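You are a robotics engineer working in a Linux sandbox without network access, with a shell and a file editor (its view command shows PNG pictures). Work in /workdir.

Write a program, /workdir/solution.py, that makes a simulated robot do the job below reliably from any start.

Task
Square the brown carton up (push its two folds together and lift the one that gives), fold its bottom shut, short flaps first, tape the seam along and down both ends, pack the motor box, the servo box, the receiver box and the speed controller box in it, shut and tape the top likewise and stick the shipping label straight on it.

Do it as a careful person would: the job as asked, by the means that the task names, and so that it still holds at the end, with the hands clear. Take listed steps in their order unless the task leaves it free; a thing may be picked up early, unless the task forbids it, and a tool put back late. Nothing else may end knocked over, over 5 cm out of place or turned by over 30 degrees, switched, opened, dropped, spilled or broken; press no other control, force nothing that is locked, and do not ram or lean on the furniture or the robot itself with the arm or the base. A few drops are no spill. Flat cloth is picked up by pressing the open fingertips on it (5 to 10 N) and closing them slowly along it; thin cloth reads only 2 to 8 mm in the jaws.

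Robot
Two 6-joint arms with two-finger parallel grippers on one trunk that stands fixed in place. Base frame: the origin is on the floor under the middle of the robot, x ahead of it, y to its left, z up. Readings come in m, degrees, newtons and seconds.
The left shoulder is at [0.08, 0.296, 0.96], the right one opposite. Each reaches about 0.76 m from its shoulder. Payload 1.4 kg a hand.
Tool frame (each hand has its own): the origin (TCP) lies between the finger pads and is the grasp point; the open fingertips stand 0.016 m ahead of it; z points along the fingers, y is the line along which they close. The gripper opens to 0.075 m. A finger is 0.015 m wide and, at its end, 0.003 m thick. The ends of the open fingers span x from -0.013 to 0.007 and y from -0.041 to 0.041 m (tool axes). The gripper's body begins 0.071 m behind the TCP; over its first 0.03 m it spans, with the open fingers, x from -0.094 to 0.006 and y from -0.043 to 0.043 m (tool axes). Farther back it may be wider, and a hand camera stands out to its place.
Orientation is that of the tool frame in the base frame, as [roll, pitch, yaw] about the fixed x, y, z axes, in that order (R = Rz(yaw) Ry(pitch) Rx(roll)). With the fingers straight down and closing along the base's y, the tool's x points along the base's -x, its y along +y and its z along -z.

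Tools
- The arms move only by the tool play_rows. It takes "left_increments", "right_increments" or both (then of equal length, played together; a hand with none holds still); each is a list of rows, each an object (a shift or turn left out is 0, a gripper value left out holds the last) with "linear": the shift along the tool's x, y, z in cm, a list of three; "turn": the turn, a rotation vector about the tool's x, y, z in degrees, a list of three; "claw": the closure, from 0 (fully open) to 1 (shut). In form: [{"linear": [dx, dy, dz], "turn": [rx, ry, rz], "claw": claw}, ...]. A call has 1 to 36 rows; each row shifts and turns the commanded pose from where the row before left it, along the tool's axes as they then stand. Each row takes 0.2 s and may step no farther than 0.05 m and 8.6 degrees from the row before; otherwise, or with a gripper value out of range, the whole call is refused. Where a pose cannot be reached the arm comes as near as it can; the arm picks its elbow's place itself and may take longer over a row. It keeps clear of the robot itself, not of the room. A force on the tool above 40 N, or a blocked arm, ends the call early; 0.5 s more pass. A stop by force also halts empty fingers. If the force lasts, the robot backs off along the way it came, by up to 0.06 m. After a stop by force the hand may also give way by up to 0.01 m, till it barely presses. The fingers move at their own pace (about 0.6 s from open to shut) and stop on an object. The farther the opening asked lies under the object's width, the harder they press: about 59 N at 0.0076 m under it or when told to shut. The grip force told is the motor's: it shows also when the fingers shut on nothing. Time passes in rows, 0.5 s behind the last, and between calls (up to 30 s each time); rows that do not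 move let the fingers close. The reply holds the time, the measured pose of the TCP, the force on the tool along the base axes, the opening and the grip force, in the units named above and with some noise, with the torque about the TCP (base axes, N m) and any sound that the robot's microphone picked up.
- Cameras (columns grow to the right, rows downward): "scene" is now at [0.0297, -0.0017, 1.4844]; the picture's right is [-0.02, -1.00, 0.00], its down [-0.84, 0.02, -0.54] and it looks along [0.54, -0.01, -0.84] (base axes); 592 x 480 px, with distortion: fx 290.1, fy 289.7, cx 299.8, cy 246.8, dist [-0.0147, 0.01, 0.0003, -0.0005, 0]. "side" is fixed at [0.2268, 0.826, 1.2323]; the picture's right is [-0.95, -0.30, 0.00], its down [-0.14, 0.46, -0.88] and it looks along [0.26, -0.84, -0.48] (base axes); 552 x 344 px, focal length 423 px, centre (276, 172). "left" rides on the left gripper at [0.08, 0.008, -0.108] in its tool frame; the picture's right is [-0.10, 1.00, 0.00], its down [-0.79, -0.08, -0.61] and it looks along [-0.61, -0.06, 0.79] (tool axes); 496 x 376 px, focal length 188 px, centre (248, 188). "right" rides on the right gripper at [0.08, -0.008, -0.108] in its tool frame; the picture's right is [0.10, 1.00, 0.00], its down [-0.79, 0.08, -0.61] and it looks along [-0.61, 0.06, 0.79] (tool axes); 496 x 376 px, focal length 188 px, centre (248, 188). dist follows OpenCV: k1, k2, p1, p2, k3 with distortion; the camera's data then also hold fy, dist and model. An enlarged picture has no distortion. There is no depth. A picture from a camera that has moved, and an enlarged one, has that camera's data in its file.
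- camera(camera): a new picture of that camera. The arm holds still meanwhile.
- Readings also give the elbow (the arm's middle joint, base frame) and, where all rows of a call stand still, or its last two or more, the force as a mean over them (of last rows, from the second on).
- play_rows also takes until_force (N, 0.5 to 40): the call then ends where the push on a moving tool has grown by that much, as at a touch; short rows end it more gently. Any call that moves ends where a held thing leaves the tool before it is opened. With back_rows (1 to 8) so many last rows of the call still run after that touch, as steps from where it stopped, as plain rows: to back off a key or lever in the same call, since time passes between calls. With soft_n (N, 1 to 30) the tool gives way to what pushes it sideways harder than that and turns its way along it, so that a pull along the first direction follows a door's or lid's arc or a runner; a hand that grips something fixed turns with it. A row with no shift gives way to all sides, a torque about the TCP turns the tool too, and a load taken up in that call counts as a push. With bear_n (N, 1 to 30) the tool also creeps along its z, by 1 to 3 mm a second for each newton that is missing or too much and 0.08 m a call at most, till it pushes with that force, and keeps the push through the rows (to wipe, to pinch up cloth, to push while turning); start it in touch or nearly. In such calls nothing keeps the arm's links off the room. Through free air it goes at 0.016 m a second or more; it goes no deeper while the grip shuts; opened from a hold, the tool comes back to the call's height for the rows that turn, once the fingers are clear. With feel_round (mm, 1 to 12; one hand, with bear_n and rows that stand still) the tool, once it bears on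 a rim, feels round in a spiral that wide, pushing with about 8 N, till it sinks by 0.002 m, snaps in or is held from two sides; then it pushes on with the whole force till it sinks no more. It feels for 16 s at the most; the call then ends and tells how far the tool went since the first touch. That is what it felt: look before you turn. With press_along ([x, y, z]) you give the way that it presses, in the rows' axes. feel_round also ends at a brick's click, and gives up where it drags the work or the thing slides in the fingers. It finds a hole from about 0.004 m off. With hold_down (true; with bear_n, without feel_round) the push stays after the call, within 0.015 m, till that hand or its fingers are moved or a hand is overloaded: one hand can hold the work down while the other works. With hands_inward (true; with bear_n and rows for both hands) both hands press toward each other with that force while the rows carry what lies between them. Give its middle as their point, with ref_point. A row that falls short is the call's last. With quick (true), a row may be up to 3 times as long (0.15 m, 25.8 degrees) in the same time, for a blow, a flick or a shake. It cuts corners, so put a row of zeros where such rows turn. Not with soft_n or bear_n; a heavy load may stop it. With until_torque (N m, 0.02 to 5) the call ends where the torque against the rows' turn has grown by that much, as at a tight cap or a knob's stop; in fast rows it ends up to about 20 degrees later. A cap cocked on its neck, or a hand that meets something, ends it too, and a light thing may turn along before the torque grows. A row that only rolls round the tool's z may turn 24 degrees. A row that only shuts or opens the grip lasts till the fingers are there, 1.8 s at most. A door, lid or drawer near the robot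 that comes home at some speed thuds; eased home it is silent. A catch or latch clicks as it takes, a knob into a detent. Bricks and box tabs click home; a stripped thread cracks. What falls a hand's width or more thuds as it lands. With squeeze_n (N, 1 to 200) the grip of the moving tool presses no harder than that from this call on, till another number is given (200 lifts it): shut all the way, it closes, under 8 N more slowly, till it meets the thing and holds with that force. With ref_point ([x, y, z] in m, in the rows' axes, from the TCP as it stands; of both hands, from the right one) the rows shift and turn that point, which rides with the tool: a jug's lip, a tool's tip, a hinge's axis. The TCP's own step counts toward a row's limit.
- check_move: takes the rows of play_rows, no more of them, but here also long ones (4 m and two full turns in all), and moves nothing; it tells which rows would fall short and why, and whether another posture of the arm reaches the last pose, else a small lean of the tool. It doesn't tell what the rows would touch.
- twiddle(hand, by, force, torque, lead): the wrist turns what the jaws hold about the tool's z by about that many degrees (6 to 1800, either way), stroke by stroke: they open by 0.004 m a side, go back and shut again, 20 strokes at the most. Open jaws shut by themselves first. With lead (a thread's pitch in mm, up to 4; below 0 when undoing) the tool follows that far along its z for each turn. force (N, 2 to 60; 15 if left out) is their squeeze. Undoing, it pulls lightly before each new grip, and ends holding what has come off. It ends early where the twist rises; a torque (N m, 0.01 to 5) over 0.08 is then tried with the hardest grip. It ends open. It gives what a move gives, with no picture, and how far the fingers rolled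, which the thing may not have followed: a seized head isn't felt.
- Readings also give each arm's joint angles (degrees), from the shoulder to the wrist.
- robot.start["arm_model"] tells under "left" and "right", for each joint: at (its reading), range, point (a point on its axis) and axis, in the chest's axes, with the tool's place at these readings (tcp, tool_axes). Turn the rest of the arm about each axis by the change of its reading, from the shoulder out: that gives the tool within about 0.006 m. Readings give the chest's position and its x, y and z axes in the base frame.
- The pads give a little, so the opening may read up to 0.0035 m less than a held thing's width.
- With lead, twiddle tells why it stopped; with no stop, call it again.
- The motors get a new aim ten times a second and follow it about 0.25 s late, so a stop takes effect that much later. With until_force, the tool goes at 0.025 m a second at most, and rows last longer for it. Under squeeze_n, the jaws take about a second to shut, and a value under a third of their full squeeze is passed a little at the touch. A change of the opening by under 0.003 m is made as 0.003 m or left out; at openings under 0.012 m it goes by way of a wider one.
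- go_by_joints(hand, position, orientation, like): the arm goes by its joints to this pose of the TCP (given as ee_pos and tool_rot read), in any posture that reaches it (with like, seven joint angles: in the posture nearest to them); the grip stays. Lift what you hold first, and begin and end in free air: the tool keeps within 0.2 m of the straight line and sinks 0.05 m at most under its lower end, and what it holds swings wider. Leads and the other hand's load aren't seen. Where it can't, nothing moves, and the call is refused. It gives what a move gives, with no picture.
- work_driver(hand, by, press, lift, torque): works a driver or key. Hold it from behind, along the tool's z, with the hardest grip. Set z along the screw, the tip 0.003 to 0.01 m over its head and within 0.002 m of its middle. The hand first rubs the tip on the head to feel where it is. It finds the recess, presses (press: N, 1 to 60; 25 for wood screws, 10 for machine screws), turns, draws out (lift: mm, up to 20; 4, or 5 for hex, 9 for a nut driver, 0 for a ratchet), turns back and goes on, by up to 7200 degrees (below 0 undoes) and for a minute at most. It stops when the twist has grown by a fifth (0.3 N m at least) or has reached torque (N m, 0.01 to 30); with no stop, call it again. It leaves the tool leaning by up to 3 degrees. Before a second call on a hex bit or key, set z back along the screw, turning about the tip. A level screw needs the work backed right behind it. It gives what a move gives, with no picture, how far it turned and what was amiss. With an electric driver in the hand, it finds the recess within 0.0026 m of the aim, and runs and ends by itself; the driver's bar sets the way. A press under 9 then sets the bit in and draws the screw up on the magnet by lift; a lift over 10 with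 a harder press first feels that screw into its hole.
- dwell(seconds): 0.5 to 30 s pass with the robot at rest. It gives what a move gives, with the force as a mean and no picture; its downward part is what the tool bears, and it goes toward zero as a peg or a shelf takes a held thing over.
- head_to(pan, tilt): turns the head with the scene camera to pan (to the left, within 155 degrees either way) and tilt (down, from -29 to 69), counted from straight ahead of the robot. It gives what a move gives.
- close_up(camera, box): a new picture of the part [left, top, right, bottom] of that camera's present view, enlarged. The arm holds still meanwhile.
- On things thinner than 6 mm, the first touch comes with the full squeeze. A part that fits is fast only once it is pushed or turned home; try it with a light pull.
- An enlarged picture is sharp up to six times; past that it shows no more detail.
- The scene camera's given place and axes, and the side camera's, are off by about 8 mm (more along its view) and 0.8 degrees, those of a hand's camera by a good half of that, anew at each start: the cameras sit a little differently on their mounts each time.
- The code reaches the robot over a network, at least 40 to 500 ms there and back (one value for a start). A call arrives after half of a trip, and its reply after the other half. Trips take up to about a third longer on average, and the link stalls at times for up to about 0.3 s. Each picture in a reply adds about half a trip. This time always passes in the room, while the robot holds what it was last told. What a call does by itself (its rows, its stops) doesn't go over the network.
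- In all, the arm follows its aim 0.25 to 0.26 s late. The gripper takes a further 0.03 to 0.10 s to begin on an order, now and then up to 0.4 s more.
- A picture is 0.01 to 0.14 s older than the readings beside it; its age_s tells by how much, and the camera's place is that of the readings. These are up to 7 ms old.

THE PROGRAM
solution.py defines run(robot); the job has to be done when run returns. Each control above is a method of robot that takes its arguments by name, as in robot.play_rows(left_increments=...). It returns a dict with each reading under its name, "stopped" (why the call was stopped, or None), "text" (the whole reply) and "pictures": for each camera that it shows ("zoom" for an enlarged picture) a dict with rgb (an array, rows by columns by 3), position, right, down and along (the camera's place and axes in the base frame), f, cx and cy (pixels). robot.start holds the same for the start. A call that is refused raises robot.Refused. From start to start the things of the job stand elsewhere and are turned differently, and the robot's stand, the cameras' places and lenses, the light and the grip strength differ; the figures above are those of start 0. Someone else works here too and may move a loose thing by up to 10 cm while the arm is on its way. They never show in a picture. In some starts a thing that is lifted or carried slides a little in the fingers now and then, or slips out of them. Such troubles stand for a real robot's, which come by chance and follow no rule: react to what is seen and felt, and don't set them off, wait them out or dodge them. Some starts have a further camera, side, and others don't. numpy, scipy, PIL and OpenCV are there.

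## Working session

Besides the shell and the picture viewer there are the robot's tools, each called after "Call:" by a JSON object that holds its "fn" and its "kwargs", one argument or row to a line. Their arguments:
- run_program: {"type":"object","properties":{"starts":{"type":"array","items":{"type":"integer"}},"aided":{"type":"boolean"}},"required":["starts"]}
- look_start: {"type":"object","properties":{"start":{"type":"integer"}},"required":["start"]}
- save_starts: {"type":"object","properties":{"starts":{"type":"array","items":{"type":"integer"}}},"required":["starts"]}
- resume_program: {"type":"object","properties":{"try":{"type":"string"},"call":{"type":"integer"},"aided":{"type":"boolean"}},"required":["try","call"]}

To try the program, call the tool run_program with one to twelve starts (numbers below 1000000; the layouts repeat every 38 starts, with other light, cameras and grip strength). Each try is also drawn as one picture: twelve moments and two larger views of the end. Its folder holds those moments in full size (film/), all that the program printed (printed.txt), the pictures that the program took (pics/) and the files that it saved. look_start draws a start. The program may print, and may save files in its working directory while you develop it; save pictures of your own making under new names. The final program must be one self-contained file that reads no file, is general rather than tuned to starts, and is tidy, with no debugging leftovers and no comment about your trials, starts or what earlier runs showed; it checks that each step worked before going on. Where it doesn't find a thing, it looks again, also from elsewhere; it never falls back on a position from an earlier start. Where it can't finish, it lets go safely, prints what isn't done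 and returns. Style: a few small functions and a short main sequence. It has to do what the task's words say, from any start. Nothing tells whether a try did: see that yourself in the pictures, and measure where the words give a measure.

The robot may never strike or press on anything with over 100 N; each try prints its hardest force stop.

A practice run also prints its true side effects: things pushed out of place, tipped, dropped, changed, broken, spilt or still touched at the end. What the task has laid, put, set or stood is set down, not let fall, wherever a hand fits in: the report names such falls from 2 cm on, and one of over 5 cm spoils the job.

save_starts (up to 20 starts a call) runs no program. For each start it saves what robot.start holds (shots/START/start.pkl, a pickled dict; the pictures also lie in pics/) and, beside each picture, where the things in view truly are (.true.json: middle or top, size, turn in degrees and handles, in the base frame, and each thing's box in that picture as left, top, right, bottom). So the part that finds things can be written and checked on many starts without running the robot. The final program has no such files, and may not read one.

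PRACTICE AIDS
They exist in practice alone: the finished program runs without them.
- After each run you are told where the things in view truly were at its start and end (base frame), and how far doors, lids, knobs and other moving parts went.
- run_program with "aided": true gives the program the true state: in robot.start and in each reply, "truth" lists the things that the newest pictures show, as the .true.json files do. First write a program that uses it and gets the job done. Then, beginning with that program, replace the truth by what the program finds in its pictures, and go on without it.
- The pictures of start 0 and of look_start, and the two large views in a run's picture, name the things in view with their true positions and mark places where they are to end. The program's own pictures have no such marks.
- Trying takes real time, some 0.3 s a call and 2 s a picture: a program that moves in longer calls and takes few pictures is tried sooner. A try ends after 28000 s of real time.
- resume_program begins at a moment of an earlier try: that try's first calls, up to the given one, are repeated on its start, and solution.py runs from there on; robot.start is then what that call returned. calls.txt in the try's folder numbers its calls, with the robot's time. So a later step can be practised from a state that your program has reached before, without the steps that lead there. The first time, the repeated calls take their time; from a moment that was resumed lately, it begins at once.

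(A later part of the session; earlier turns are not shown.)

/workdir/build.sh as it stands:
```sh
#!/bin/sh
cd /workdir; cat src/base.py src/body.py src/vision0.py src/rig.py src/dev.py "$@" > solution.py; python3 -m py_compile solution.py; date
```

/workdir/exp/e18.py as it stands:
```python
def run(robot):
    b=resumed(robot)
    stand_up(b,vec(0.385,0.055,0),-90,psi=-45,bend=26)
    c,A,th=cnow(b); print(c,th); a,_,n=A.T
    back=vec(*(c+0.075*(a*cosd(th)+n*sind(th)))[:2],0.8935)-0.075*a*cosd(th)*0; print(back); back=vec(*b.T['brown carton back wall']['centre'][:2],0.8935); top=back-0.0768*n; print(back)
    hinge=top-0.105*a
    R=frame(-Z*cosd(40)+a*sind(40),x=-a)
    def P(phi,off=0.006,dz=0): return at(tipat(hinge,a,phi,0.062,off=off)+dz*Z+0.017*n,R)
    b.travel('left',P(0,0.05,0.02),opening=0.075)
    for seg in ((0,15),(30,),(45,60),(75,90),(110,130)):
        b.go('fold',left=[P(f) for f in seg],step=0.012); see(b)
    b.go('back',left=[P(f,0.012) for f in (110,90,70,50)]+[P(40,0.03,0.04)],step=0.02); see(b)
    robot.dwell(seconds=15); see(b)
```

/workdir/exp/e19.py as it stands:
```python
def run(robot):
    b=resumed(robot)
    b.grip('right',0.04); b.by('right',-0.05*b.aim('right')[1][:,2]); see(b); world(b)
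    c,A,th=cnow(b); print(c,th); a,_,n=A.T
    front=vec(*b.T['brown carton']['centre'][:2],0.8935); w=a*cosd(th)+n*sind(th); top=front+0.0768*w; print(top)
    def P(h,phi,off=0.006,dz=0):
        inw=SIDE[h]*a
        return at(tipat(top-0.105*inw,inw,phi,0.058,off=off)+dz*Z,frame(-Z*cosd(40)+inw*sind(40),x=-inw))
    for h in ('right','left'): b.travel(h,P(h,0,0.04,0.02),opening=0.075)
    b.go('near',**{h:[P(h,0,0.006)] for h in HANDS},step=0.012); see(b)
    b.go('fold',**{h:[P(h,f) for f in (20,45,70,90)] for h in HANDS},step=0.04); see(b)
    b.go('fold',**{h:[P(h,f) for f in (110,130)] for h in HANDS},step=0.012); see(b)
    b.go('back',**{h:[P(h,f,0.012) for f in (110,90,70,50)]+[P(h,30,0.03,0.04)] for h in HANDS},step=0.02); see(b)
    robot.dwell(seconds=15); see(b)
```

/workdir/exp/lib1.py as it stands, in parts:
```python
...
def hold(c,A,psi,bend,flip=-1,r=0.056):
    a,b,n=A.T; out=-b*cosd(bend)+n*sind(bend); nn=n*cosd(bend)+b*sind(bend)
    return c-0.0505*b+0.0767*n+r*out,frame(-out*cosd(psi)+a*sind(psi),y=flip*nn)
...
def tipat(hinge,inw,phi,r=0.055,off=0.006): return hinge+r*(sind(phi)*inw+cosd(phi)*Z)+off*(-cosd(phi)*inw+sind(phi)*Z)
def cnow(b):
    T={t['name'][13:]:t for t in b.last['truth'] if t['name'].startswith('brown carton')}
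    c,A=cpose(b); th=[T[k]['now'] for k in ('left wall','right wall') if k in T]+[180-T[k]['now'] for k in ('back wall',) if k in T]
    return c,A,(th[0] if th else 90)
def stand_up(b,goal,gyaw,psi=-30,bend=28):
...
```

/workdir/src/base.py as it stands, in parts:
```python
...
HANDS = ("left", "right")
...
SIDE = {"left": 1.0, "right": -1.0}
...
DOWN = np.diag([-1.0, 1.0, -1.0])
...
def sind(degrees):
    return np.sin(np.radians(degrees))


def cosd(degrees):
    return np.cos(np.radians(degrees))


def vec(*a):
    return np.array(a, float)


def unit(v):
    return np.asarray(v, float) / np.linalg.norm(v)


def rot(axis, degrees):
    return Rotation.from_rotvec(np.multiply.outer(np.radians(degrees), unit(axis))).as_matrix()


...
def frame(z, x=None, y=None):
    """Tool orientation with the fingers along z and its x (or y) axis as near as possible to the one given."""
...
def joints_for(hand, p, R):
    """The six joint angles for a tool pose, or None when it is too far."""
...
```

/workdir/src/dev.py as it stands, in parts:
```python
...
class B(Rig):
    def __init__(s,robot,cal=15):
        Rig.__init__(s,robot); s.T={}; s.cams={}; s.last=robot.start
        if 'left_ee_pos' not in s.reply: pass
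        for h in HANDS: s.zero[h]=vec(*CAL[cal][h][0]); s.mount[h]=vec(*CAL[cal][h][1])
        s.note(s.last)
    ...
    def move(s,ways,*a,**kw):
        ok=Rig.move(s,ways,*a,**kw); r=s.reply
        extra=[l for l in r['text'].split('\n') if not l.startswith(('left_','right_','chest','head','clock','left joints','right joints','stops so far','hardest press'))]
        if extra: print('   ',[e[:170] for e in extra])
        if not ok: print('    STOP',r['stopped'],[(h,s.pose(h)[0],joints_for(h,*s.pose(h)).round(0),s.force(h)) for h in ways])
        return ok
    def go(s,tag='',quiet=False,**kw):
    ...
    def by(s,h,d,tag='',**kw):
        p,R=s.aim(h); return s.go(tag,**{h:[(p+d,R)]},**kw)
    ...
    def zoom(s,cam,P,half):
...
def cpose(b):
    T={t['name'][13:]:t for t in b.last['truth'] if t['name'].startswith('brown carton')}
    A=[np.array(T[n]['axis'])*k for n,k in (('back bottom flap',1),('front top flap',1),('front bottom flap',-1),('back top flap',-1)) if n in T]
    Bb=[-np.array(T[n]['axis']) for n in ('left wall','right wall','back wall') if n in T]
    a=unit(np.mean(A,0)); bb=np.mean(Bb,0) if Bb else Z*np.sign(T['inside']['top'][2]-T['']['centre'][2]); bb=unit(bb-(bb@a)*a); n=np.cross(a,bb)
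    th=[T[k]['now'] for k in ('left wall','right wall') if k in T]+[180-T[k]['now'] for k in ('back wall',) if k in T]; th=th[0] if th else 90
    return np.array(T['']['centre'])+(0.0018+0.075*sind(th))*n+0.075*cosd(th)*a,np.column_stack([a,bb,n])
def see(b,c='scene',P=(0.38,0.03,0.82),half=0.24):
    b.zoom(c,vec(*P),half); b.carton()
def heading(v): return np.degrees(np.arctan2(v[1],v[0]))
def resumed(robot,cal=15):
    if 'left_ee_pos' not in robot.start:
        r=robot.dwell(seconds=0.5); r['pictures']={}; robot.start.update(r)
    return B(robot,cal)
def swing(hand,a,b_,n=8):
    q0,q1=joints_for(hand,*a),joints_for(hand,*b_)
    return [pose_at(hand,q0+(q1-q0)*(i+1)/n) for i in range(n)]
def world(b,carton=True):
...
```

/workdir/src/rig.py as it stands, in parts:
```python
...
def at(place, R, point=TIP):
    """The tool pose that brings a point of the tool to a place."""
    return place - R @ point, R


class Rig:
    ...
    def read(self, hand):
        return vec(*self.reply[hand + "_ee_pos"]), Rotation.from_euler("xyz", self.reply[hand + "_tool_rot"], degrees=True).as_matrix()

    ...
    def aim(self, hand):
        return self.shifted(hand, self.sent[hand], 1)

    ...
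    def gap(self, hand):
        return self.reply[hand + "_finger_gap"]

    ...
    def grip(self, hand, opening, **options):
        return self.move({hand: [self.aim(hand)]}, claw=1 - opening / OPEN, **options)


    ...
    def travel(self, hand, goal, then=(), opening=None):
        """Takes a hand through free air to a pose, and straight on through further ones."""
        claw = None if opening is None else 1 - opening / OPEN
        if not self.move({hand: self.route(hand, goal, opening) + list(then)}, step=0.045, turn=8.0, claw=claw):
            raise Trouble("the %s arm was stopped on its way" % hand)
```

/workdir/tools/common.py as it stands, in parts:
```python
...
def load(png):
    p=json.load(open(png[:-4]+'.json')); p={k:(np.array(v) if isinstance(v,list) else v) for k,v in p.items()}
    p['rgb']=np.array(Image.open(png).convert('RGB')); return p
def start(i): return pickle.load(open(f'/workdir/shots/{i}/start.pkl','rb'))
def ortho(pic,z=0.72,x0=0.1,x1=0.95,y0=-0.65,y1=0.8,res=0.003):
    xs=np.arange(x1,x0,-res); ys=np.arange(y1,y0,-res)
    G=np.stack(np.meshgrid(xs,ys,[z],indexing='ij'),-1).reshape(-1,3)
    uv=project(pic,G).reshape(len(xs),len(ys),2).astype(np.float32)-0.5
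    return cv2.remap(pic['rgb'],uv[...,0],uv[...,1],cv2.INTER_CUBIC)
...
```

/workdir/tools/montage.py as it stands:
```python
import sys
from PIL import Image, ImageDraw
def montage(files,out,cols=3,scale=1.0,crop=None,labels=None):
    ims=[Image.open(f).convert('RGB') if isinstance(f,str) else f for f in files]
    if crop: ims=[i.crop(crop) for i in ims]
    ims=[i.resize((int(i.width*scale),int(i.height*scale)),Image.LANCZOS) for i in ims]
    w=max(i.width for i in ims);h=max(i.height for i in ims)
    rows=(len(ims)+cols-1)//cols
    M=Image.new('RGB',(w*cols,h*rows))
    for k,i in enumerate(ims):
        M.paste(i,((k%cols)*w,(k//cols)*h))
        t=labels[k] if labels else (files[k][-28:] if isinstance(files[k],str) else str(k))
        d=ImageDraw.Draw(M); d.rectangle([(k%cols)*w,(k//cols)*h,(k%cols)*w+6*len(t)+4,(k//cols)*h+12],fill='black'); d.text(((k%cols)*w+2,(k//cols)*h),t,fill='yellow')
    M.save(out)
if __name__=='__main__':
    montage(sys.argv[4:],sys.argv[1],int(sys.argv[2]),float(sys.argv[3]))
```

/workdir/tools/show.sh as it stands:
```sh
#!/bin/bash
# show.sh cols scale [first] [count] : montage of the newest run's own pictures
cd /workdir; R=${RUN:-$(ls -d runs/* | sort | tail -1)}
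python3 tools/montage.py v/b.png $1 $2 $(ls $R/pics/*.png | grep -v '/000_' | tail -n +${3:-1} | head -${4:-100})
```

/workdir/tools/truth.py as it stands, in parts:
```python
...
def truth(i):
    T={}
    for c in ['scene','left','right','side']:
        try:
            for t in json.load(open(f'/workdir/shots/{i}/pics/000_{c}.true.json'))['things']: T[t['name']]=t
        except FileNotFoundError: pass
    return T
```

Call:
{"fn": "resume_program", "kwargs": {
  "try": "runs/034_start15",
  "call": 22,
  "aided": true
}}

```text
start 15: the program crashed; ended at 53 s after 1 calls; force stops 0; side effects: none; picture: runs/035_start15/film.png
truly, at the start (base frame, m): brown carton middle [0.373, 0.127, 0.722], turned -94.0 degrees; motor box middle [0.569, -0.27, 0.739], turned -101.0 degrees; brown carton inside top [0.328, 0.13, 0.798], turned -94.0 degrees; servo box middle [0.447, -0.374, 0.735], turned 75.0 degrees; receiver box middle [0.429, -0.224, 0.732], turned 34.0 degrees; speed controller box middle [0.54, -0.132, 0.734], turned -75.0 degrees; shipping label middle [0.555, 0.377, 0.795], turned -91.0 degrees; brown carton left wall middle [0.375, 0.157, 0.728], turned to 2.0 degrees (shut 90.0, open 0.0); brown carton left bottom flap middle [0.29, 0.162, 0.728], turned to 0.0 degrees (shut 90.0, open 0.0); brown carton front bottom flap middle [0.284, 0.133, 0.722], turned to 0.0 degrees (shut 90.0, open 0.0); brown carton left top flap middle [0.46, 0.152, 0.728], turned to 0.0 degrees (shut 90.0, open 0.0); brown carton front top flap middle [0.462, 0.122, 0.722], turned to 0.0 degrees (shut 90.0, open 0.0); brown carton back wall middle [0.364, -0.022, 0.731], turned to 178.0 degrees (shut 90.0, open 0.0); brown carton back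 bottom flap middle [0.275, -0.017, 0.731], turned to 0.0 degrees (shut 90.0, open 0.0); brown carton back top flap middle [0.452, -0.028, 0.731], turned to 0.0 degrees (shut 90.0, open 0.0); brown carton right wall middle [0.362, -0.053, 0.724], turned to 2.0 degrees (shut 90.0, open 0.0)
truly, at the end (base frame, m): brown carton middle [0.31, 0.073, 0.846], turned -91.0 degrees; motor box middle [0.569, -0.27, 0.739], turned -101.0 degrees; brown carton inside top [0.387, 0.072, 0.891], turned -91.0 degrees; receiver box middle [0.429, -0.224, 0.732], turned 34.0 degrees; speed controller box middle [0.54, -0.132, 0.734], turned -75.0 degrees; shipping label middle [0.555, 0.377, 0.795], turned -91.0 degrees; brown carton back bottom flap middle [0.468, 0.059, 0.935], turned to -6.9 degrees (shut 90.0, open 0.0); brown carton back wall middle [0.463, 0.059, 0.846], turned to 94.7 degrees (shut 90.0, open 0.0); brown carton right bottom flap middle [0.385, -0.04, 0.931], turned to -0.0 degrees (shut 90.0, open 0.0); brown carton left bottom flap middle [0.388, 0.173, 0.931], turned to -0.0 degrees (shut 90.0, open 0.0); brown carton front bottom flap middle [0.311, 0.073, 0.935], turned to 0.4 degrees (shut 90.0, open 0.0); brown carton right wall middle [0.386, -0.041, 0.846], turned to 85.3 degrees (shut 90.0, open 0.0); brown carton left wall middle [0.388, 0.173, 0.846], turned to 85.3 degrees (shut 90.0, open 0.0); brown carton back top flap middle [0.463, 0.059, 0.758], turned to 0.0 degrees (shut 90.0, open 0.0); brown carton right top flap middle [0.385, -0.04, 0.762], turned to -0.0 degrees (shut 90.0, open 0.0); brown carton left top flap middle [0.388, 0.172, 0.762], turned to 1.2 degrees (shut 90.0, open 0.0)
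truly, parts that move: brown carton left wall turns from 90 (shut) to 0 (open) degrees: 2 at the start, 2 to 87.3 on the way, 85.3 at the end; brown carton left bottom flap turns from 90 (shut) to 0 (open) degrees: 0 at the start, 0 to 0 on the way, -0 at the end; brown carton front bottom flap turns from 90 (shut) to 0 (open) degrees: 0 at the start, 0 to 0.4 on the way, 0.4 at the end; brown carton left top flap turns from 90 (shut) to 0 (open) degrees: 0 at the start, 0 to 1.2 on the way, 1.2 at the end; brown carton front top flap turns from 90 (shut) to 0 (open) degrees: 0 at the start, 0 to 0.1 on the way, 0.1 at the end; brown carton back wall turns from 90 (shut) to 0 (open) degrees: 178 at the start, 92.7 to 178 on the way, 94.7 at the end; brown carton back bottom flap turns from 90 (shut) to 0 (open) degrees: 0 at the start, -20.1 to 0 on the way, -6.9 at the end; brown carton back top flap turns from 90 (shut) to 0 (open) degrees: 0 at the start, 0 to 0.1 on the way, 0 at the end
!! margin  right -90.0 None
Traceback (most recent call last):
  File "solution.py", line 488, in run
    b.grip('right',0.04); b.by('right',-0.05*b.aim('right')[1][:,2]); see(b); world(b)
                          ~~~~^^^^^^^^^^^^^^^^^^^^^^^^^^^^^^^^^^^^^^
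  File "solution.py", line 392, in by
    p,R=s.aim(h); return s.go(tag,**{h:[(p+d,R)]},**kw)
                         ~~~~^^^^^^^^^^^^^^^^^^^^^^^^^^
  File "solution.py", line 386, in go
    ok=s.move(W,**kw); r=s.reply
  File "solution.py", line 376, in move
    ok=Rig.move(s,ways,*a,**kw); r=s.reply
  File "solution.py", line 315, in move
    poses[hand] += [self.shifted(hand, between(w[k], w[k + 1], (i + 1) / rows), -1) for i in range(rows)]
                    ~~~~~~~~~~~~^^^^^^^^^^^^^^^^^^^^^^^^^^^^^^^^^^^^^^^^^^^^^^^^^^^
  File "solution.py", line 287, in shifted
    raise Trouble("the %s hand cannot reach" % hand)
<run_path>.Trouble: the right hand cannot reach
```

```bash
cd /workdir && tools/show.sh 3 0.7 4 | tail -1
```

```text
Traceback (most recent call last):
  File "/workdir/tools/montage.py", line 16, in <module>
    montage(sys.argv[4:],sys.argv[1],int(sys.argv[2]),float(sys.argv[3]))
    ~~~~~~~^^^^^^^^^^^^^^^^^^^^^^^^^^^^^^^^^^^^^^^^^^^^^^^^^^^^^^^^^^^^^^
  File "/workdir/tools/montage.py", line 7, in montage
    w=max(i.width for i in ims);h=max(i.height for i in ims)
ValueError: max() iterable argument is empty
```

View /workdir/v/b.png

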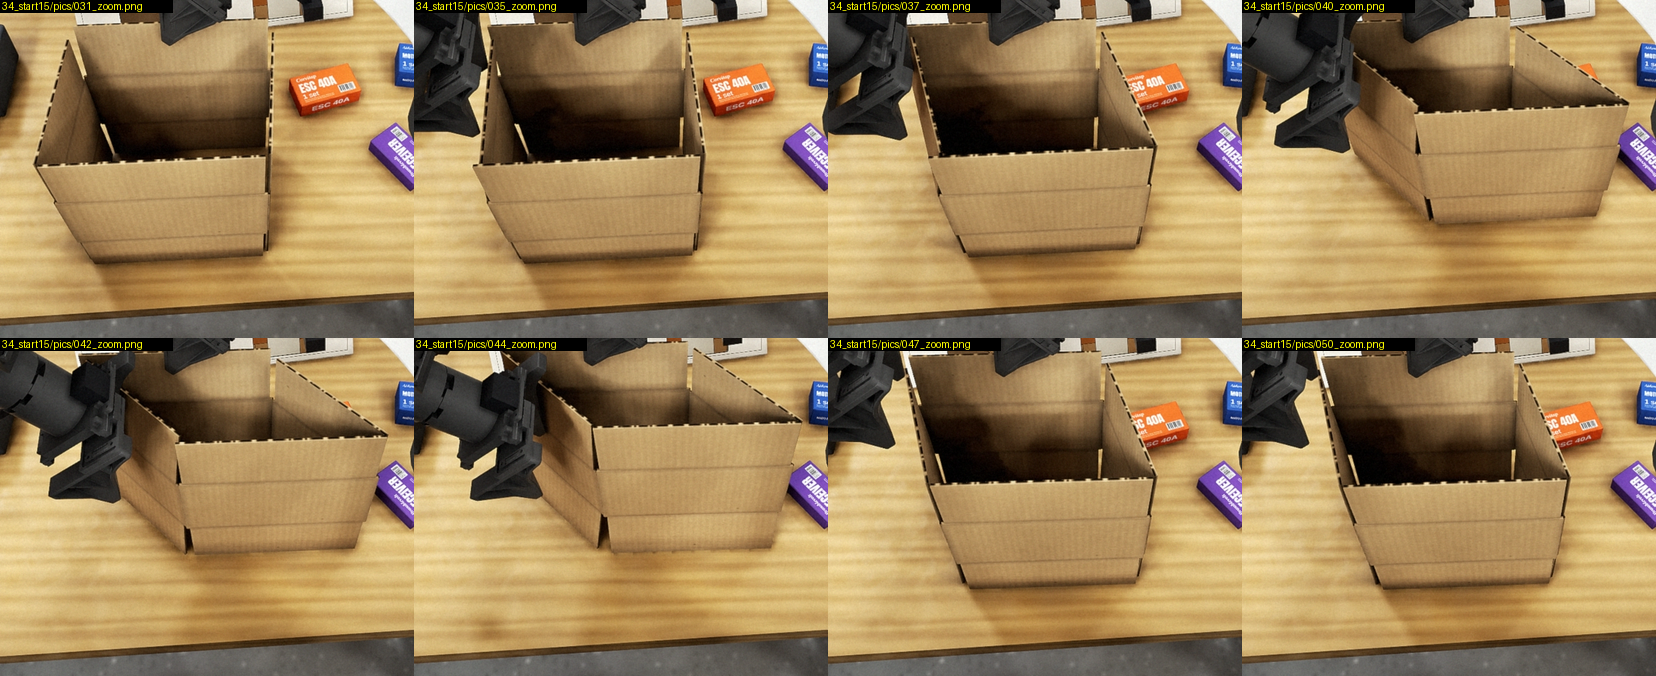

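```bash
cd /workdir && python3 - <<'E'
s=open('src/dev.py').read()
s=s.replace("""        if extra: print('   ',[e[:170] for e in extra])
""","""        if extra: print('   ',[e[:170] for e in extra])
        s.log.append((r['clock'],dict(s.sent))); pickle.dump(s.log,open('sent.pkl','wb'))
""").replace("s.T={}; s.cams={}","s.log=[]; s.T={}; s.cams={}")
s=s.replace("""def resumed(robot,cal=15):
    if 'left_ee_pos' not in robot.start:
        r=robot.dwell(seconds=0.5); r['pictures']={}; robot.start.update(r)
    return B(robot,cal)""","""def resumed(robot,run=None,cal=15):
    if 'left_ee_pos' not in robot.start:
        r=robot.dwell(seconds=0.5); r['pictures']={}; robot.start.update(r)
    b=B(robot,cal)
    if run:
        import glob
        b.log=[l for l in pickle.load(open(glob.glob('/workdir/runs/%03d_*/sent.pkl'%run)[0],'rb')) if l[0]<=robot.start['clock']+0.05]; b.sent=dict(b.log[-1][1])
    return b""")
open('src/dev.py','w').write(s)
s=open('exp/e19.py').read()
s=s.replace("    b.grip('right',0.04); b.by('right',-0.05*b.aim('right')[1][:,2]); see(b); world(b)\n","""    stand_up(b,vec(0.385,0.055,0),-90,psi=-45,bend=26)
    b.grip('right',0.05); p,R=b.aim('right'); b.go('off',right=[(p+vec(-0.01,-0.04,0.055),rot(X,15)@R)]); see(b); world(b)
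""")
open('exp/e19.py','w').write(s)
E
cat > tools/show.sh <<'E'
#!/bin/bash
# show.sh cols scale [first] [count] : montage of the newest run's own pictures
cd /workdir; R=${RUN:-$(ls -d runs/* | sort | tail -1)}; rm -f v/b.png
python3 tools/montage.py v/b.png $1 $2 $(ls $R/pics/*.png | grep -v '/000_' | tail -n +${3:-1} | head -${4:-100}) 2>&1 | tail -1
E
./build.sh exp/lib1.py exp/e19.py
```

```text
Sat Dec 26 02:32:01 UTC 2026
```

Call:
{"fn": "resume_program", "kwargs": {
  "try": "runs/015_start15",
  "call": 15,
  "aided": true
}}

```text
start 15: the program ran to its end; ended at 90 s after 22 calls; force stops 0; side effects: none; picture: runs/036_start15/film.png
truly, at the start (base frame, m): brown carton middle [0.373, 0.127, 0.722], turned -94.0 degrees; motor box middle [0.569, -0.27, 0.739], turned -101.0 degrees; brown carton inside top [0.328, 0.13, 0.798], turned -94.0 degrees; servo box middle [0.447, -0.374, 0.735], turned 75.0 degrees; receiver box middle [0.429, -0.224, 0.732], turned 34.0 degrees; speed controller box middle [0.54, -0.132, 0.734], turned -75.0 degrees; shipping label middle [0.555, 0.377, 0.795], turned -91.0 degrees; brown carton left wall middle [0.375, 0.157, 0.728], turned to 2.0 degrees (shut 90.0, open 0.0); brown carton left bottom flap middle [0.29, 0.162, 0.728], turned to 0.0 degrees (shut 90.0, open 0.0); brown carton front bottom flap middle [0.284, 0.133, 0.722], turned to 0.0 degrees (shut 90.0, open 0.0); brown carton left top flap middle [0.46, 0.152, 0.728], turned to 0.0 degrees (shut 90.0, open 0.0); brown carton front top flap middle [0.462, 0.122, 0.722], turned to 0.0 degrees (shut 90.0, open 0.0); brown carton back wall middle [0.364, -0.022, 0.731], turned to 178.0 degrees (shut 90.0, open 0.0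); brown carton back bottom flap middle [0.275, -0.017, 0.731], turned to 0.0 degrees (shut 90.0, open 0.0); brown carton back top flap middle [0.452, -0.028, 0.731], turned to 0.0 degrees (shut 90.0, open 0.0); brown carton right wall middle [0.362, -0.053, 0.724], turned to 2.0 degrees (shut 90.0, open 0.0)
truly, at the end (base frame, m): brown carton middle [0.31, 0.065, 0.846], turned -86.0 degrees; motor box middle [0.569, -0.27, 0.739], turned -101.0 degrees; brown carton inside top [0.387, 0.071, 0.891], turned -86.0 degrees; servo box middle [0.447, -0.374, 0.735], turned 75.0 degrees; receiver box middle [0.429, -0.224, 0.732], turned 34.0 degrees; speed controller box middle [0.54, -0.132, 0.734], turned -75.0 degrees; shipping label middle [0.555, 0.377, 0.795], turned -91.0 degrees; brown carton right bottom flap middle [0.393, -0.005, 0.909], turned to 65.4 degrees (shut 90.0, open 0.0); brown carton left bottom flap middle [0.38, 0.139, 0.908], turned to 67.0 degrees (shut 90.0, open 0.0); brown carton front bottom flap middle [0.309, 0.065, 0.935], turned to -1.5 degrees (shut 90.0, open 0.0); brown carton back bottom flap middle [0.468, 0.07, 0.935], turned to -7.0 degrees (shut 90.0, open 0.0); brown carton right wall middle [0.394, -0.039, 0.846], turned to 87.4 degrees (shut 90.0, open 0.0); brown carton left wall middle [0.379, 0.174, 0.846], turned to 87.4 degrees (shut 90.0, open 0.0); brown carton back wall middle [0.464, 0.069, 0.846], turned to 92.6 degrees (shut 90.0, open 0.0); brown carton right top flap middle [0.394, -0.039, 0.762], turned to -0.0 degrees (shut 90.0, open 0.0); brown carton left top flap middle [0.379, 0.173, 0.762], turned to 1.2 degrees (shut 90.0, open 0.0)
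truly, parts that move: brown carton left wall turns from 90 (shut) to 0 (open) degrees: 2 at the start, 2 to 87.4 on the way, 87.4 at the end; brown carton left bottom flap turns from 90 (shut) to 0 (open) degrees: 0 at the start, 0 to 127 on the way, 67 at the end; brown carton front bottom flap turns from 90 (shut) to 0 (open) degrees: 0 at the start, -1.5 to 0.4 on the way, -1.5 at the end; brown carton left top flap turns from 90 (shut) to 0 (open) degrees: 0 at the start, 0 to 1.2 on the way, 1.2 at the end; brown carton front top flap turns from 90 (shut) to 0 (open) degrees: 0 at the start, 0 to 1.5 on the way, 1.5 at the end; brown carton back wall turns from 90 (shut) to 0 (open) degrees: 178 at the start, 92.6 to 178 on the way, 92.6 at the end; brown carton back bottom flap turns from 90 (shut) to 0 (open) degrees: 0 at the start, -20.1 to 0 on the way, -7 at the end; brown carton back top flap turns from 90 (shut) to 0 (open) degrees: 0 at the start, 0 to 0.1 on the way, -0 at the end
   carton ([0.368, 0.11, 0.722], -95.0, 0) {'left wall': 86.4, 'right wall': 86.4}
turn r t=51.2 at [0.4743 0.058  0.9578] err [2.9 3.  9.7] rot [ 1.1 -1.3 -0.1] F [-6.2, -2.9, 6.5] gap 0.0027 
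   carton ([0.309, 0.074, 0.846], -91.0, 90) {'back B': -8.6, 'left wall': 85.4, 'right wall': 85.4}
off r t=54.3 at [0.464  0.0151 1.0027] err [ 2.6  0.1 -0.5] rot [-0.5 -0.1 -0.2] F [-6.2, -0.7, -2.1] gap 0.0504 
   carton ([0.309, 0.074, 0.846], -91.0, 90) {'back B': -6.8, 'left wall': 85.4, 'right wall': 85.4}
[0.3855 0.0672 0.846 ] 85.4
[0.3855 0.0671 0.8935]
near l t=64.9 at [0.3865 0.193  0.9613] err [-0.3  2.3 -0.5] rot [-0.3 -0.2 -0. ] F [1.8, 1.4, 3.1] gap 0.075 
near r t=64.9 at [ 0.384  -0.0571  0.9624] err [-0.3 -0.6  0.6] rot [-0.4 -0.2  0.3] F [-2.7, -0.7, -0.3] gap 0.075 
   carton ([0.309, 0.072, 0.846], -89.0, 90) {'back B': -6.8, 'left wall': 85.4, 'right wall': 85.4}
fold l t=67.0 at [0.3864 0.1337 0.9115] err [0.3 7.1 1.7] rot [ 1.  -0.3  0.4] F [3.4, 3.1, 4.4] gap 0.0749 
fold r t=67.0 at [0.3846 0.0028 0.9127] err [-0.2 -4.7  2.9] rot [-1.2 -0.1 -0.3] F [2.2, -3.4, 3.8] gap 0.0749 
   carton ([0.31, 0.065, 0.846], -86.0, 90) {'back B': -7.1, 'left B': 90.6, 'left wall': 87.4, 'right B': 90.4, 'right wall': 87.4}
fold l t=69.2 at [0.386  0.1322 0.8749] err [-0.2 -4.2  3.8] rot [-2.   0.3  0.2] F [2.2, -2.3, 3.0] gap 0.075 
fold r t=69.2 at [0.3893 0.0052 0.8785] err [4.6 7.4 7.4] rot [ 1.9 -1.4  0.6] F [-0.7, 2.2, 4.4] gap 0.075 
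   carton ([0.31, 0.065, 0.846], -86.0, 90) {'back B': -7.1, 'left B': 127.0, 'left wall': 87.4, 'right B': 123.9, 'right wall': 87.4}
back l t=72.9 at [0.3879 0.1839 1.008 ] err [ 1.3  2.3 -1. ] rot [0.4 0.2 0.1] F [-4.2, -1.4, -2.6] gap 0.075 
back r t=72.9 at [ 0.3836 -0.0477  1.0074] err [-0.8 -0.2 -1.7] rot [-0.5 -0.3 -0.1] F [-3.2, -1.0, -4.1] gap 0.075 
   carton ([0.31, 0.065, 0.846], -86.0, 90) {'back B': -7.0, 'left B': 67.0, 'left wall': 87.4, 'right B': 65.4, 'right wall': 87.4}
   carton ([0.31, 0.065, 0.846], -86.0, 90) {'back B': -7.0, 'left B': 67.0, 'left wall': 87.4, 'right B': 65.4, 'right wall': 87.4}
```

```bash
cd /workdir && tools/show.sh 3 0.7 5
```

```text
(no output)
```

View /workdir/v/b.png

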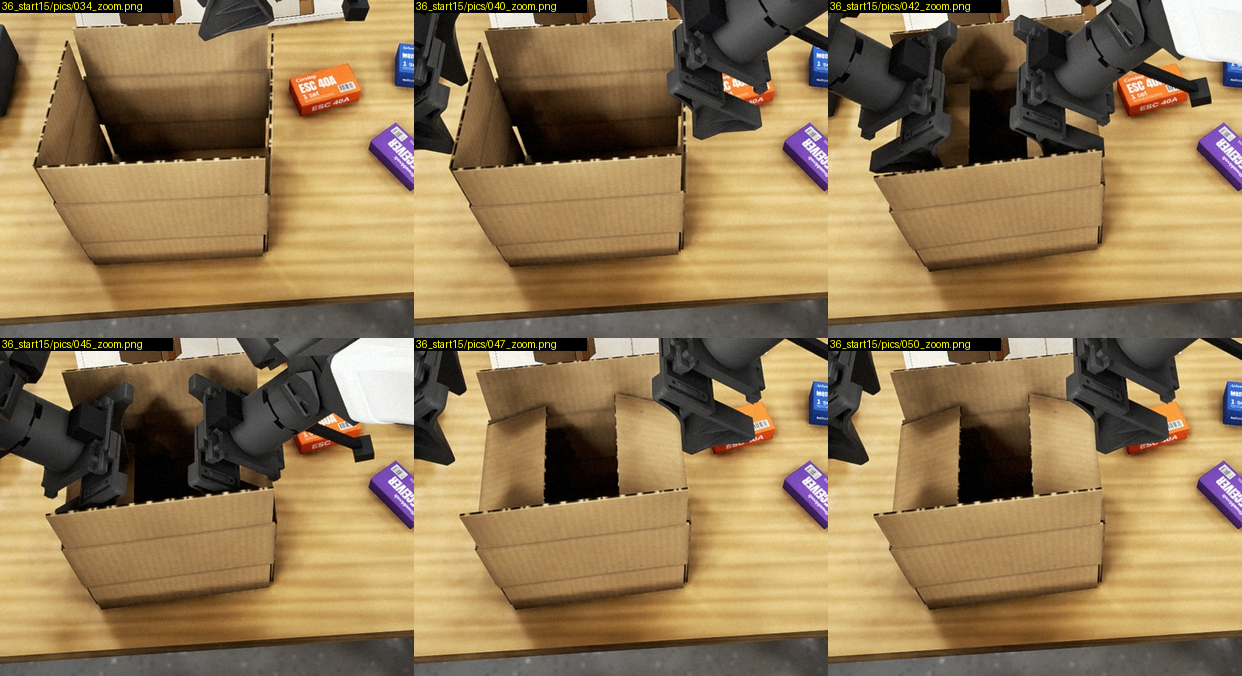

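```bash
cd /workdir && python3 - <<'E'
exec(open('/workdir/tools/common.py').read())
import collections
print(collections.Counter(n for i in range(38) for n in truth(i)).most_common(60))
E
ls runs/003_start1/pics runs/004_start1/pics runs/005_start19/pics runs/006_start19/pics| grep png | tr '\n' ' '; cat tools/k2.py; ls v
```

```text
[('motor box', 38), ('brown carton inside', 38), ('servo box', 38), ('receiver box', 38), ('speed controller box', 38), ('shipping label', 38), ('brown carton left bottom flap', 36), ('brown carton front bottom flap', 35), ('brown carton left wall', 33), ('brown carton back wall', 33), ('brown carton back bottom flap', 33), ('brown carton left top flap', 28), ('brown carton', 27), ('brown carton right wall', 24), ('brown carton front top flap', 23), ('brown carton right bottom flap', 23), ('brown carton back top flap', 18), ('hexacopter third motor', 12), ('label feeder', 11), ('red tape gun', 9), ('brown carton right top flap', 5), ('near folding arm', 1)]
000_left.png 000_right.png 000_scene.png 000_side.png 001_zoom.png 002_zoom.png 003_zoom.png 004_zoom.png 005_zoom.png 006_zoom.png 007_zoom.png 008_zoom.png 000_left.png 000_right.png 000_scene.png 000_side.png 001_zoom.png 002_zoom.png 003_zoom.png 005_left.png 006_zoom.png 009_left.png 010_zoom.png 012_left.png 013_zoom.png 016_left.png 017_zoom.png 019_left.png 020_zoom.png 023_left.png 024_zoom.png 026_left.png 027_zoom.png 000_left.png 000_right.png 000_scene.png 000_side.png 004_left.png 006_left.png 008_left.png 011_left.png 013_left.png 024_zoom.png 039_zoom.png 042_left.png 044_zoom.png 045_left.png 048_zoom.png 049_left.png 000_left.png 000_right.png 000_scene.png 000_side.png 005_zoom.png 007_zoom.png 010_zoom.png 012_zoom.png 014_zoom.png 017_zoom.png 019_zoom.png 022_zoom.png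 025_zoom.png exec(open('/workdir/tools/common.py').read())
def gun_axes(s,al):
    up=np.cos(np.radians(al))*Z+np.sin(np.radians(al))*s
    g1=-up; g3=np.cross(Z,s); return np.column_stack([g1,np.cross(g3,g1),g3])
def tool(roller,G,ga,u=-0.21):
    return roller+G@vec(u,0.033,-0.004), G@rot(Y,-ga)@rot(Z,180)@DOWN
prof=[(-0.14,-0.045,-8),(-0.12,0.012,-8),(0,0.012,15),(0.117,0.012,45),(0.12,-0.05,55),(0.125,-0.05,20)]
for ga in (0,15,30):
    print('gamma',ga)
    print('              ',*[f'{a:4d}' for a in range(-15,136,15)])
    for c in [(0.30,-0.1),(0.30,0.0),(0.38,-0.1),(0.38,0.0),(0.38,0.1),(0.46,-0.1),(0.46,0.0),(0.46,0.1)]:
        row=[]
        for sa in range(-15,136,15):
            s=rot(Z,sa)@X; m=99
            for top in (0.828,0.90):
              for d,dz,al in prof:
                m=min(m,margin('left',*tool(vec(*c,top+dz)+d*s,gun_axes(s,al),ga)))
            row.append(f'{m:4.0f}')
        print(f'{str(c):14s}',*row)
a.png
b.png
```

```bash
cd /workdir && python3 - <<'E'
exec(open('/workdir/tools/common.py').read())
for i in range(38):
    T=truth(i)
    if 'red tape gun' in T: print(i,T['red tape gun'].get('centre'),T['red tape gun'].get('yaw'),T['red tape gun'].get('size'),T['red tape gun'].get('handles'),'label',T['shipping label']['centre'][:2],T['shipping label']['yaw'],T.get('label feeder',{}).get('centre'))
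ims=[]
for i in (0,1,2,3,4,5,6,7,8,9,10,11):
    o=ortho(start(i)['pictures']['scene'],res=0.0035); cv2.putText(o,str(i),(3,14),0,0.5,(0,255,0),1); ims.append(o)
Image.fromarray(np.vstack([np.hstack(ims[k:k+4]) for k in (0,4,8)])).save('v/a.png')
E
python3 tools/montage.py v/b.png 4 0.75 runs/004_start1/pics/0{02,06,10,13,17,20,24,27}_zoom.png; sed -i 's/arm_balls(.left.,\*pose/arm_balls("left",joints_for("left",*pose)/' tools/k4.py; python3 tools/k2.py
```

```text
1 [0.561, 0.572, 0.749] 22.0 [0.307, 0.125, 0.058] [[0.481, 0.521, 0.749]] label [0.672, 0.355] -110.0 None
7 [0.527, 0.456, 0.749] 16.0 [0.307, 0.125, 0.058] [[0.442, 0.414, 0.749]] label [0.52, 0.274] -93.0 [0.546, 0.273, 0.757]
10 [0.459, 0.484, 0.749] 10.0 [0.307, 0.125, 0.058] [[0.37, 0.451, 0.749]] label [0.56, 0.33] -90.0 [0.586, 0.33, 0.757]
13 [0.514, 0.502, 0.749] 13.0 [0.307, 0.125, 0.058] [[0.427, 0.463, 0.749]] label [0.563, 0.313] -94.0 None
14 [0.48, 0.601, 0.749] 23.0 [0.307, 0.125, 0.058] [[0.401, 0.548, 0.749]] label [0.544, 0.407] -91.0 [0.57, 0.406, 0.757]
17 [0.518, 0.459, 0.749] -8.0 [0.307, 0.125, 0.058] [[0.423, 0.454, 0.749]] label [0.588, 0.27] -89.0 [0.614, 0.271, 0.757]
22 [0.571, 0.482, 0.749] 8.0 [0.307, 0.125, 0.058] [[0.48, 0.452, 0.749]] label [0.639, 0.317] -92.0 None
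26 [0.509, 0.484, 0.749] 10.0 [0.307, 0.125, 0.058] [[0.42, 0.451, 0.749]] label [0.61, 0.33] -90.0 None
32 [0.559, 0.484, 0.749] 10.0 [0.307, 0.125, 0.058] [[0.47, 0.451, 0.749]] label [0.66, 0.33] -90.0 None
gamma 0
                -15    0   15   30   45   60   75   90  105  120  135
(0.3, -0.1)     -90   12   25   23   10   -4  -22  -90 -179 -168 -154
(0.3, 0.0)      -90   -0    9   21    9   -4  -24  -81 -197 -182 -168
(0.38, -0.1)    -90  -90   11   30   22    8   -6  -90  -90 -168 -156
(0.38, 0.0)     -90  -90   12   24   21    8   -6  -27  -90 -183 -171
(0.38, 0.1)    -154  -90   -2    5   18   12   -1  -17  -90  -83 -187
(0.46, -0.1)    -90  -90  -90   15   35   20  -90  -90  -90 -165 -155
(0.46, 0.0)     -90  -90  -90   24   29   20    6   -8  -90  -90 -170
(0.46, 0.1)    -148  -90  -90   12   24   23   10   -4  -22 -105 -183
gamma 15
                -15    0   15   30   45   60   75   90  105  120  135
(0.3, -0.1)     -90  -90   20   29   36   22  -90  -90  -90  -90  -90
(0.3, 0.0)      -90  -90   11   18   25   22    6  -90  -90  -90  -90
(0.38, -0.1)    -90  -90  -90   27   38   24  -90  -90  -90  -90  -90
(0.38, 0.0)     -90  -90  -90   18   26   36   22  -90  -90  -90  -90
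(0.38, 0.1)     -90  -90  -90    9   15   22   24   12   -8  -90  -90
(0.46, -0.1)    -90  -90  -90  -90   37    9  -90  -90  -90  -90  -90
(0.46, 0.0)     -90  -90  -90  -90   27   38   29  -90  -90  -90  -90
(0.46, 0.1)     -90  -90  -90  -90   17   26   36   24  -90  -90  -90
gamma 30
                -15    0   15   30   45   60   75   90  105  120  135
(0.3, -0.1)     -90  -90  -90   22   21  -90  -90  -90  -90  -90  -90
(0.3, 0.0)      -90  -90  -90   16   19   24  -90  -90  -90  -90  -90
(0.38, -0.1)    -90  -90  -90  -90   19  -90  -90  -90  -90  -90  -90
(0.38, 0.0)     -90  -90  -90  -90   20   26  -90  -90  -90  -90  -90
(0.38, 0.1)     -90  -90  -90  -90  -90   18   22    6  -90  -90  -90
(0.46, -0.1)    -90  -90  -90  -90  -90  -90  -90  -90  -90  -90  -90
(0.46, 0.0)     -90  -90  -90  -90  -90   25  -90  -90  -90  -90  -90
(0.46, 0.1)     -90  -90  -90  -90  -90   20   26  -90  -90  -90  -90
```

View /workdir/v/b.png

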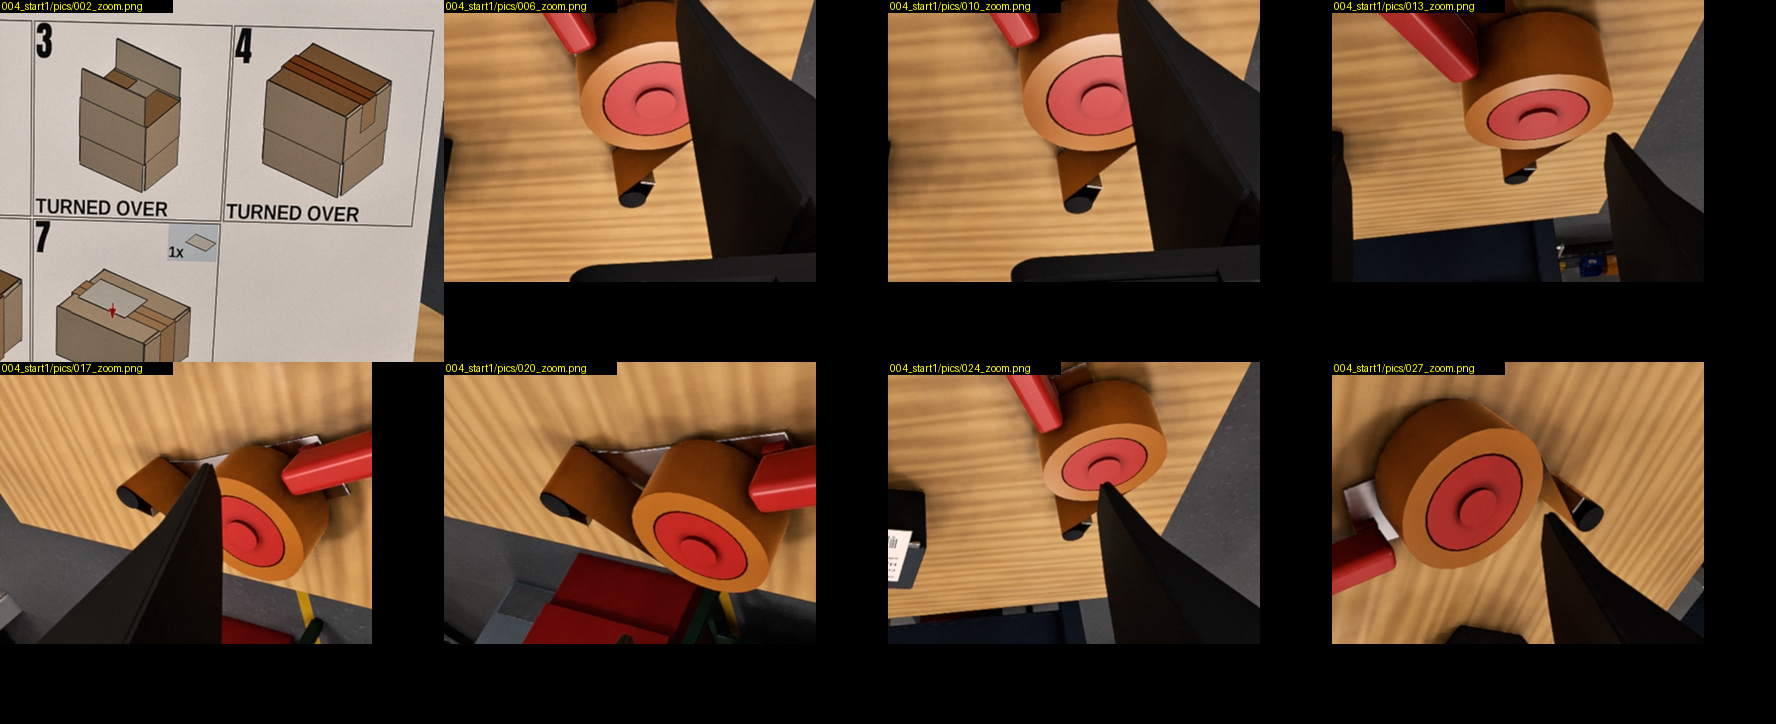

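View /workdir/v/a.png

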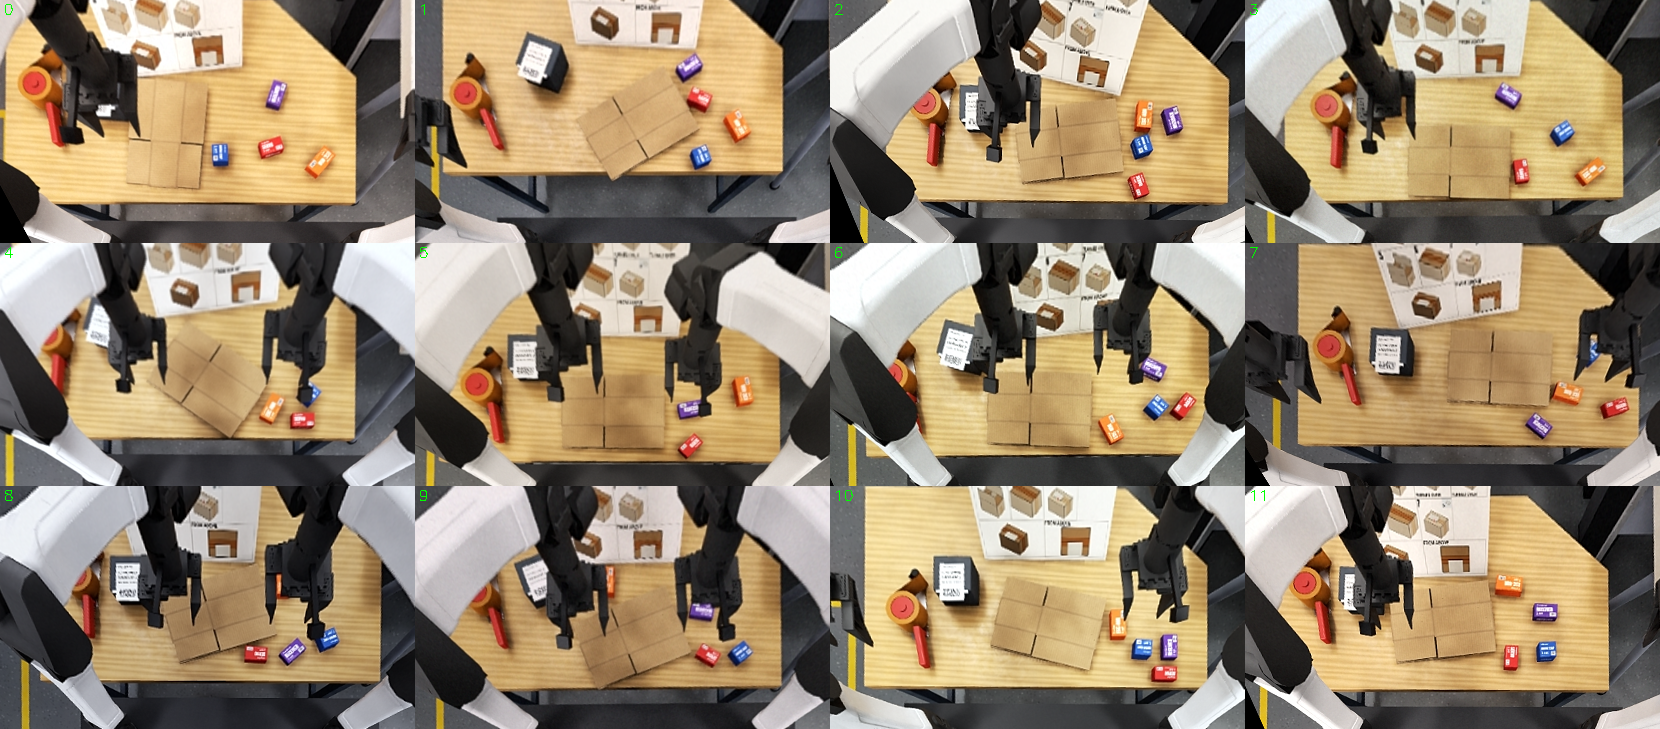

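```bash
cd /workdir && tail -1 runs/036_start15/calls.txt; cat >> exp/lib1.py <<'E'
def ctop(b):
    c,A,th=cnow(b); a,_,n=A.T; a=unit(a*vec(1,1,0)); n=unit(n*vec(1,1,0)); return c,a,n
def gun_grasp(origin,yaw,rev,ga=0,u=-0.21):
    G=rot(Z,yaw); roller=origin+G@vec(0.1415,-0.0505,0)
    return roller+G@vec(u,0.033,-0.004),G@rot(Y,-ga)@rot(Z,180*rev)@DOWN
def up(P,h): return P[0]+h*Z,P[1]
def gun(b,P=(0.5,0.55,0.75)):
    b.zoom('scene',vec(*P),0.22); g=b.T['red tape gun']; print('   gun',g['centre'],g['yaw'],g['tilt']); return vec(*g['centre']),g['yaw']
E
cat > exp/e20.py <<'E'
def run(robot):
    b=resumed(robot,36)
    see(b); world(b); c,A=cpose(b); yaw=heading(A[:,0])
    b.travel('left',(vec(0.30,0.33,0.98),DOWN))
    o,gy=gun(b); del b.things['gun']
    P=gun_grasp(o,gy,0); print(joints_for('left',*P))
    b.travel('left',up(P,0.07),opening=0.06); b.go('down',left=[P],step=0.02); b.grip('left',0); print(b.gap('left'))
    b.go('lift',left=[up(P,0.1)],step=0.02); print(b.reply['left_contact_force'],b.reply['left_torque']); gun(b); b.zoom('side',vec(0.5,0.55,0.83),0.2)
    y2=102; o2=vec(0.35,0.40,0.749)-rot(Z,y2)@vec(-0.0685,-0.0175,0); Q=gun_grasp(o2,y2,0); print(joints_for('left',*Q))
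    b.go('carry',left=swing('left',b.aim('left'),up(Q,0.1))+[up(Q,0.02),Q],step=0.02); b.grip('left',0.06); b.go('up',left=[up(Q,0.07)])
    o,gy=gun(b,(0.35,0.45,0.75))
    P=gun_grasp(o,gy,1,10); print(joints_for('left',*P))
    b.things['gun']=[(o,rot(Z,gy),vec(0.155,0.065,0.03))]
    b.travel('left',(vec(0.30,0.33,0.98),DOWN)); gun(b,(0.35,0.45,0.75))
    # yaw the carton
    psi=-50; H=hold(c,A,psi,7); b.travel('right',(H[0]+vec(-0.005,-0.035,0.05),rot(X,10)@H[1]),[H],opening=0.05); b.grip('right',0)
    W=[hold(c+(vec(0.40,0.05,c[2])-c)*u+0.003*Z,rot(Z,(-145-yaw)*u)@A,psi,5) for u in np.linspace(0,1,7)]
    b.go('yaw',right=W+[up(W[-1],-0.003)],step=0.015,turn=5); b.grip('right',0.05); b.by('right',0.05*Z-0.03*b.aim('right')[1][:,2]); see(b); world(b)
    c,a,n=ctop(b); top=vec(*c[:2],0.897)
    Rl=frame(-Z*cosd(40)+n*sind(40),x=-n); Rr=frame(-Z*cosd(50)-sind(50)*(rot(Z,-110)@(-a)),x=n)
    def P(h,phi,off=0.006,dz=0):
        inw=SIDE[h]*n
        return at(tipat(top-0.0768*inw,inw,phi,0.052,off=off)+dz*Z,Rl if h=='left' else Rr)
    for h in ('right','left'): b.travel(h,P(h,0,0.04,0.02),opening=0.075*(h=='left'))
    b.go('near',**{h:[P(h,-5,0.006)] for h in HANDS},step=0.012); see(b)
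    b.go('fold',**{h:[P(h,f) for f in (20,45,70,90)] for h in HANDS},step=0.04); see(b)
    b.go('fold',**{h:[P(h,f) for f in (97,)] for h in HANDS},step=0.012); see(b)
    b.go('back',**{h:[P(h,f,0.012) for f in (90,70,50,30)]+[P(h,20,0.03,0.03)] for h in HANDS},step=0.02); see(b)
E
./build.sh exp/lib1.py exp/e20.py
```

```text
37 89.6 s close_up
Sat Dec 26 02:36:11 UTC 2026
```

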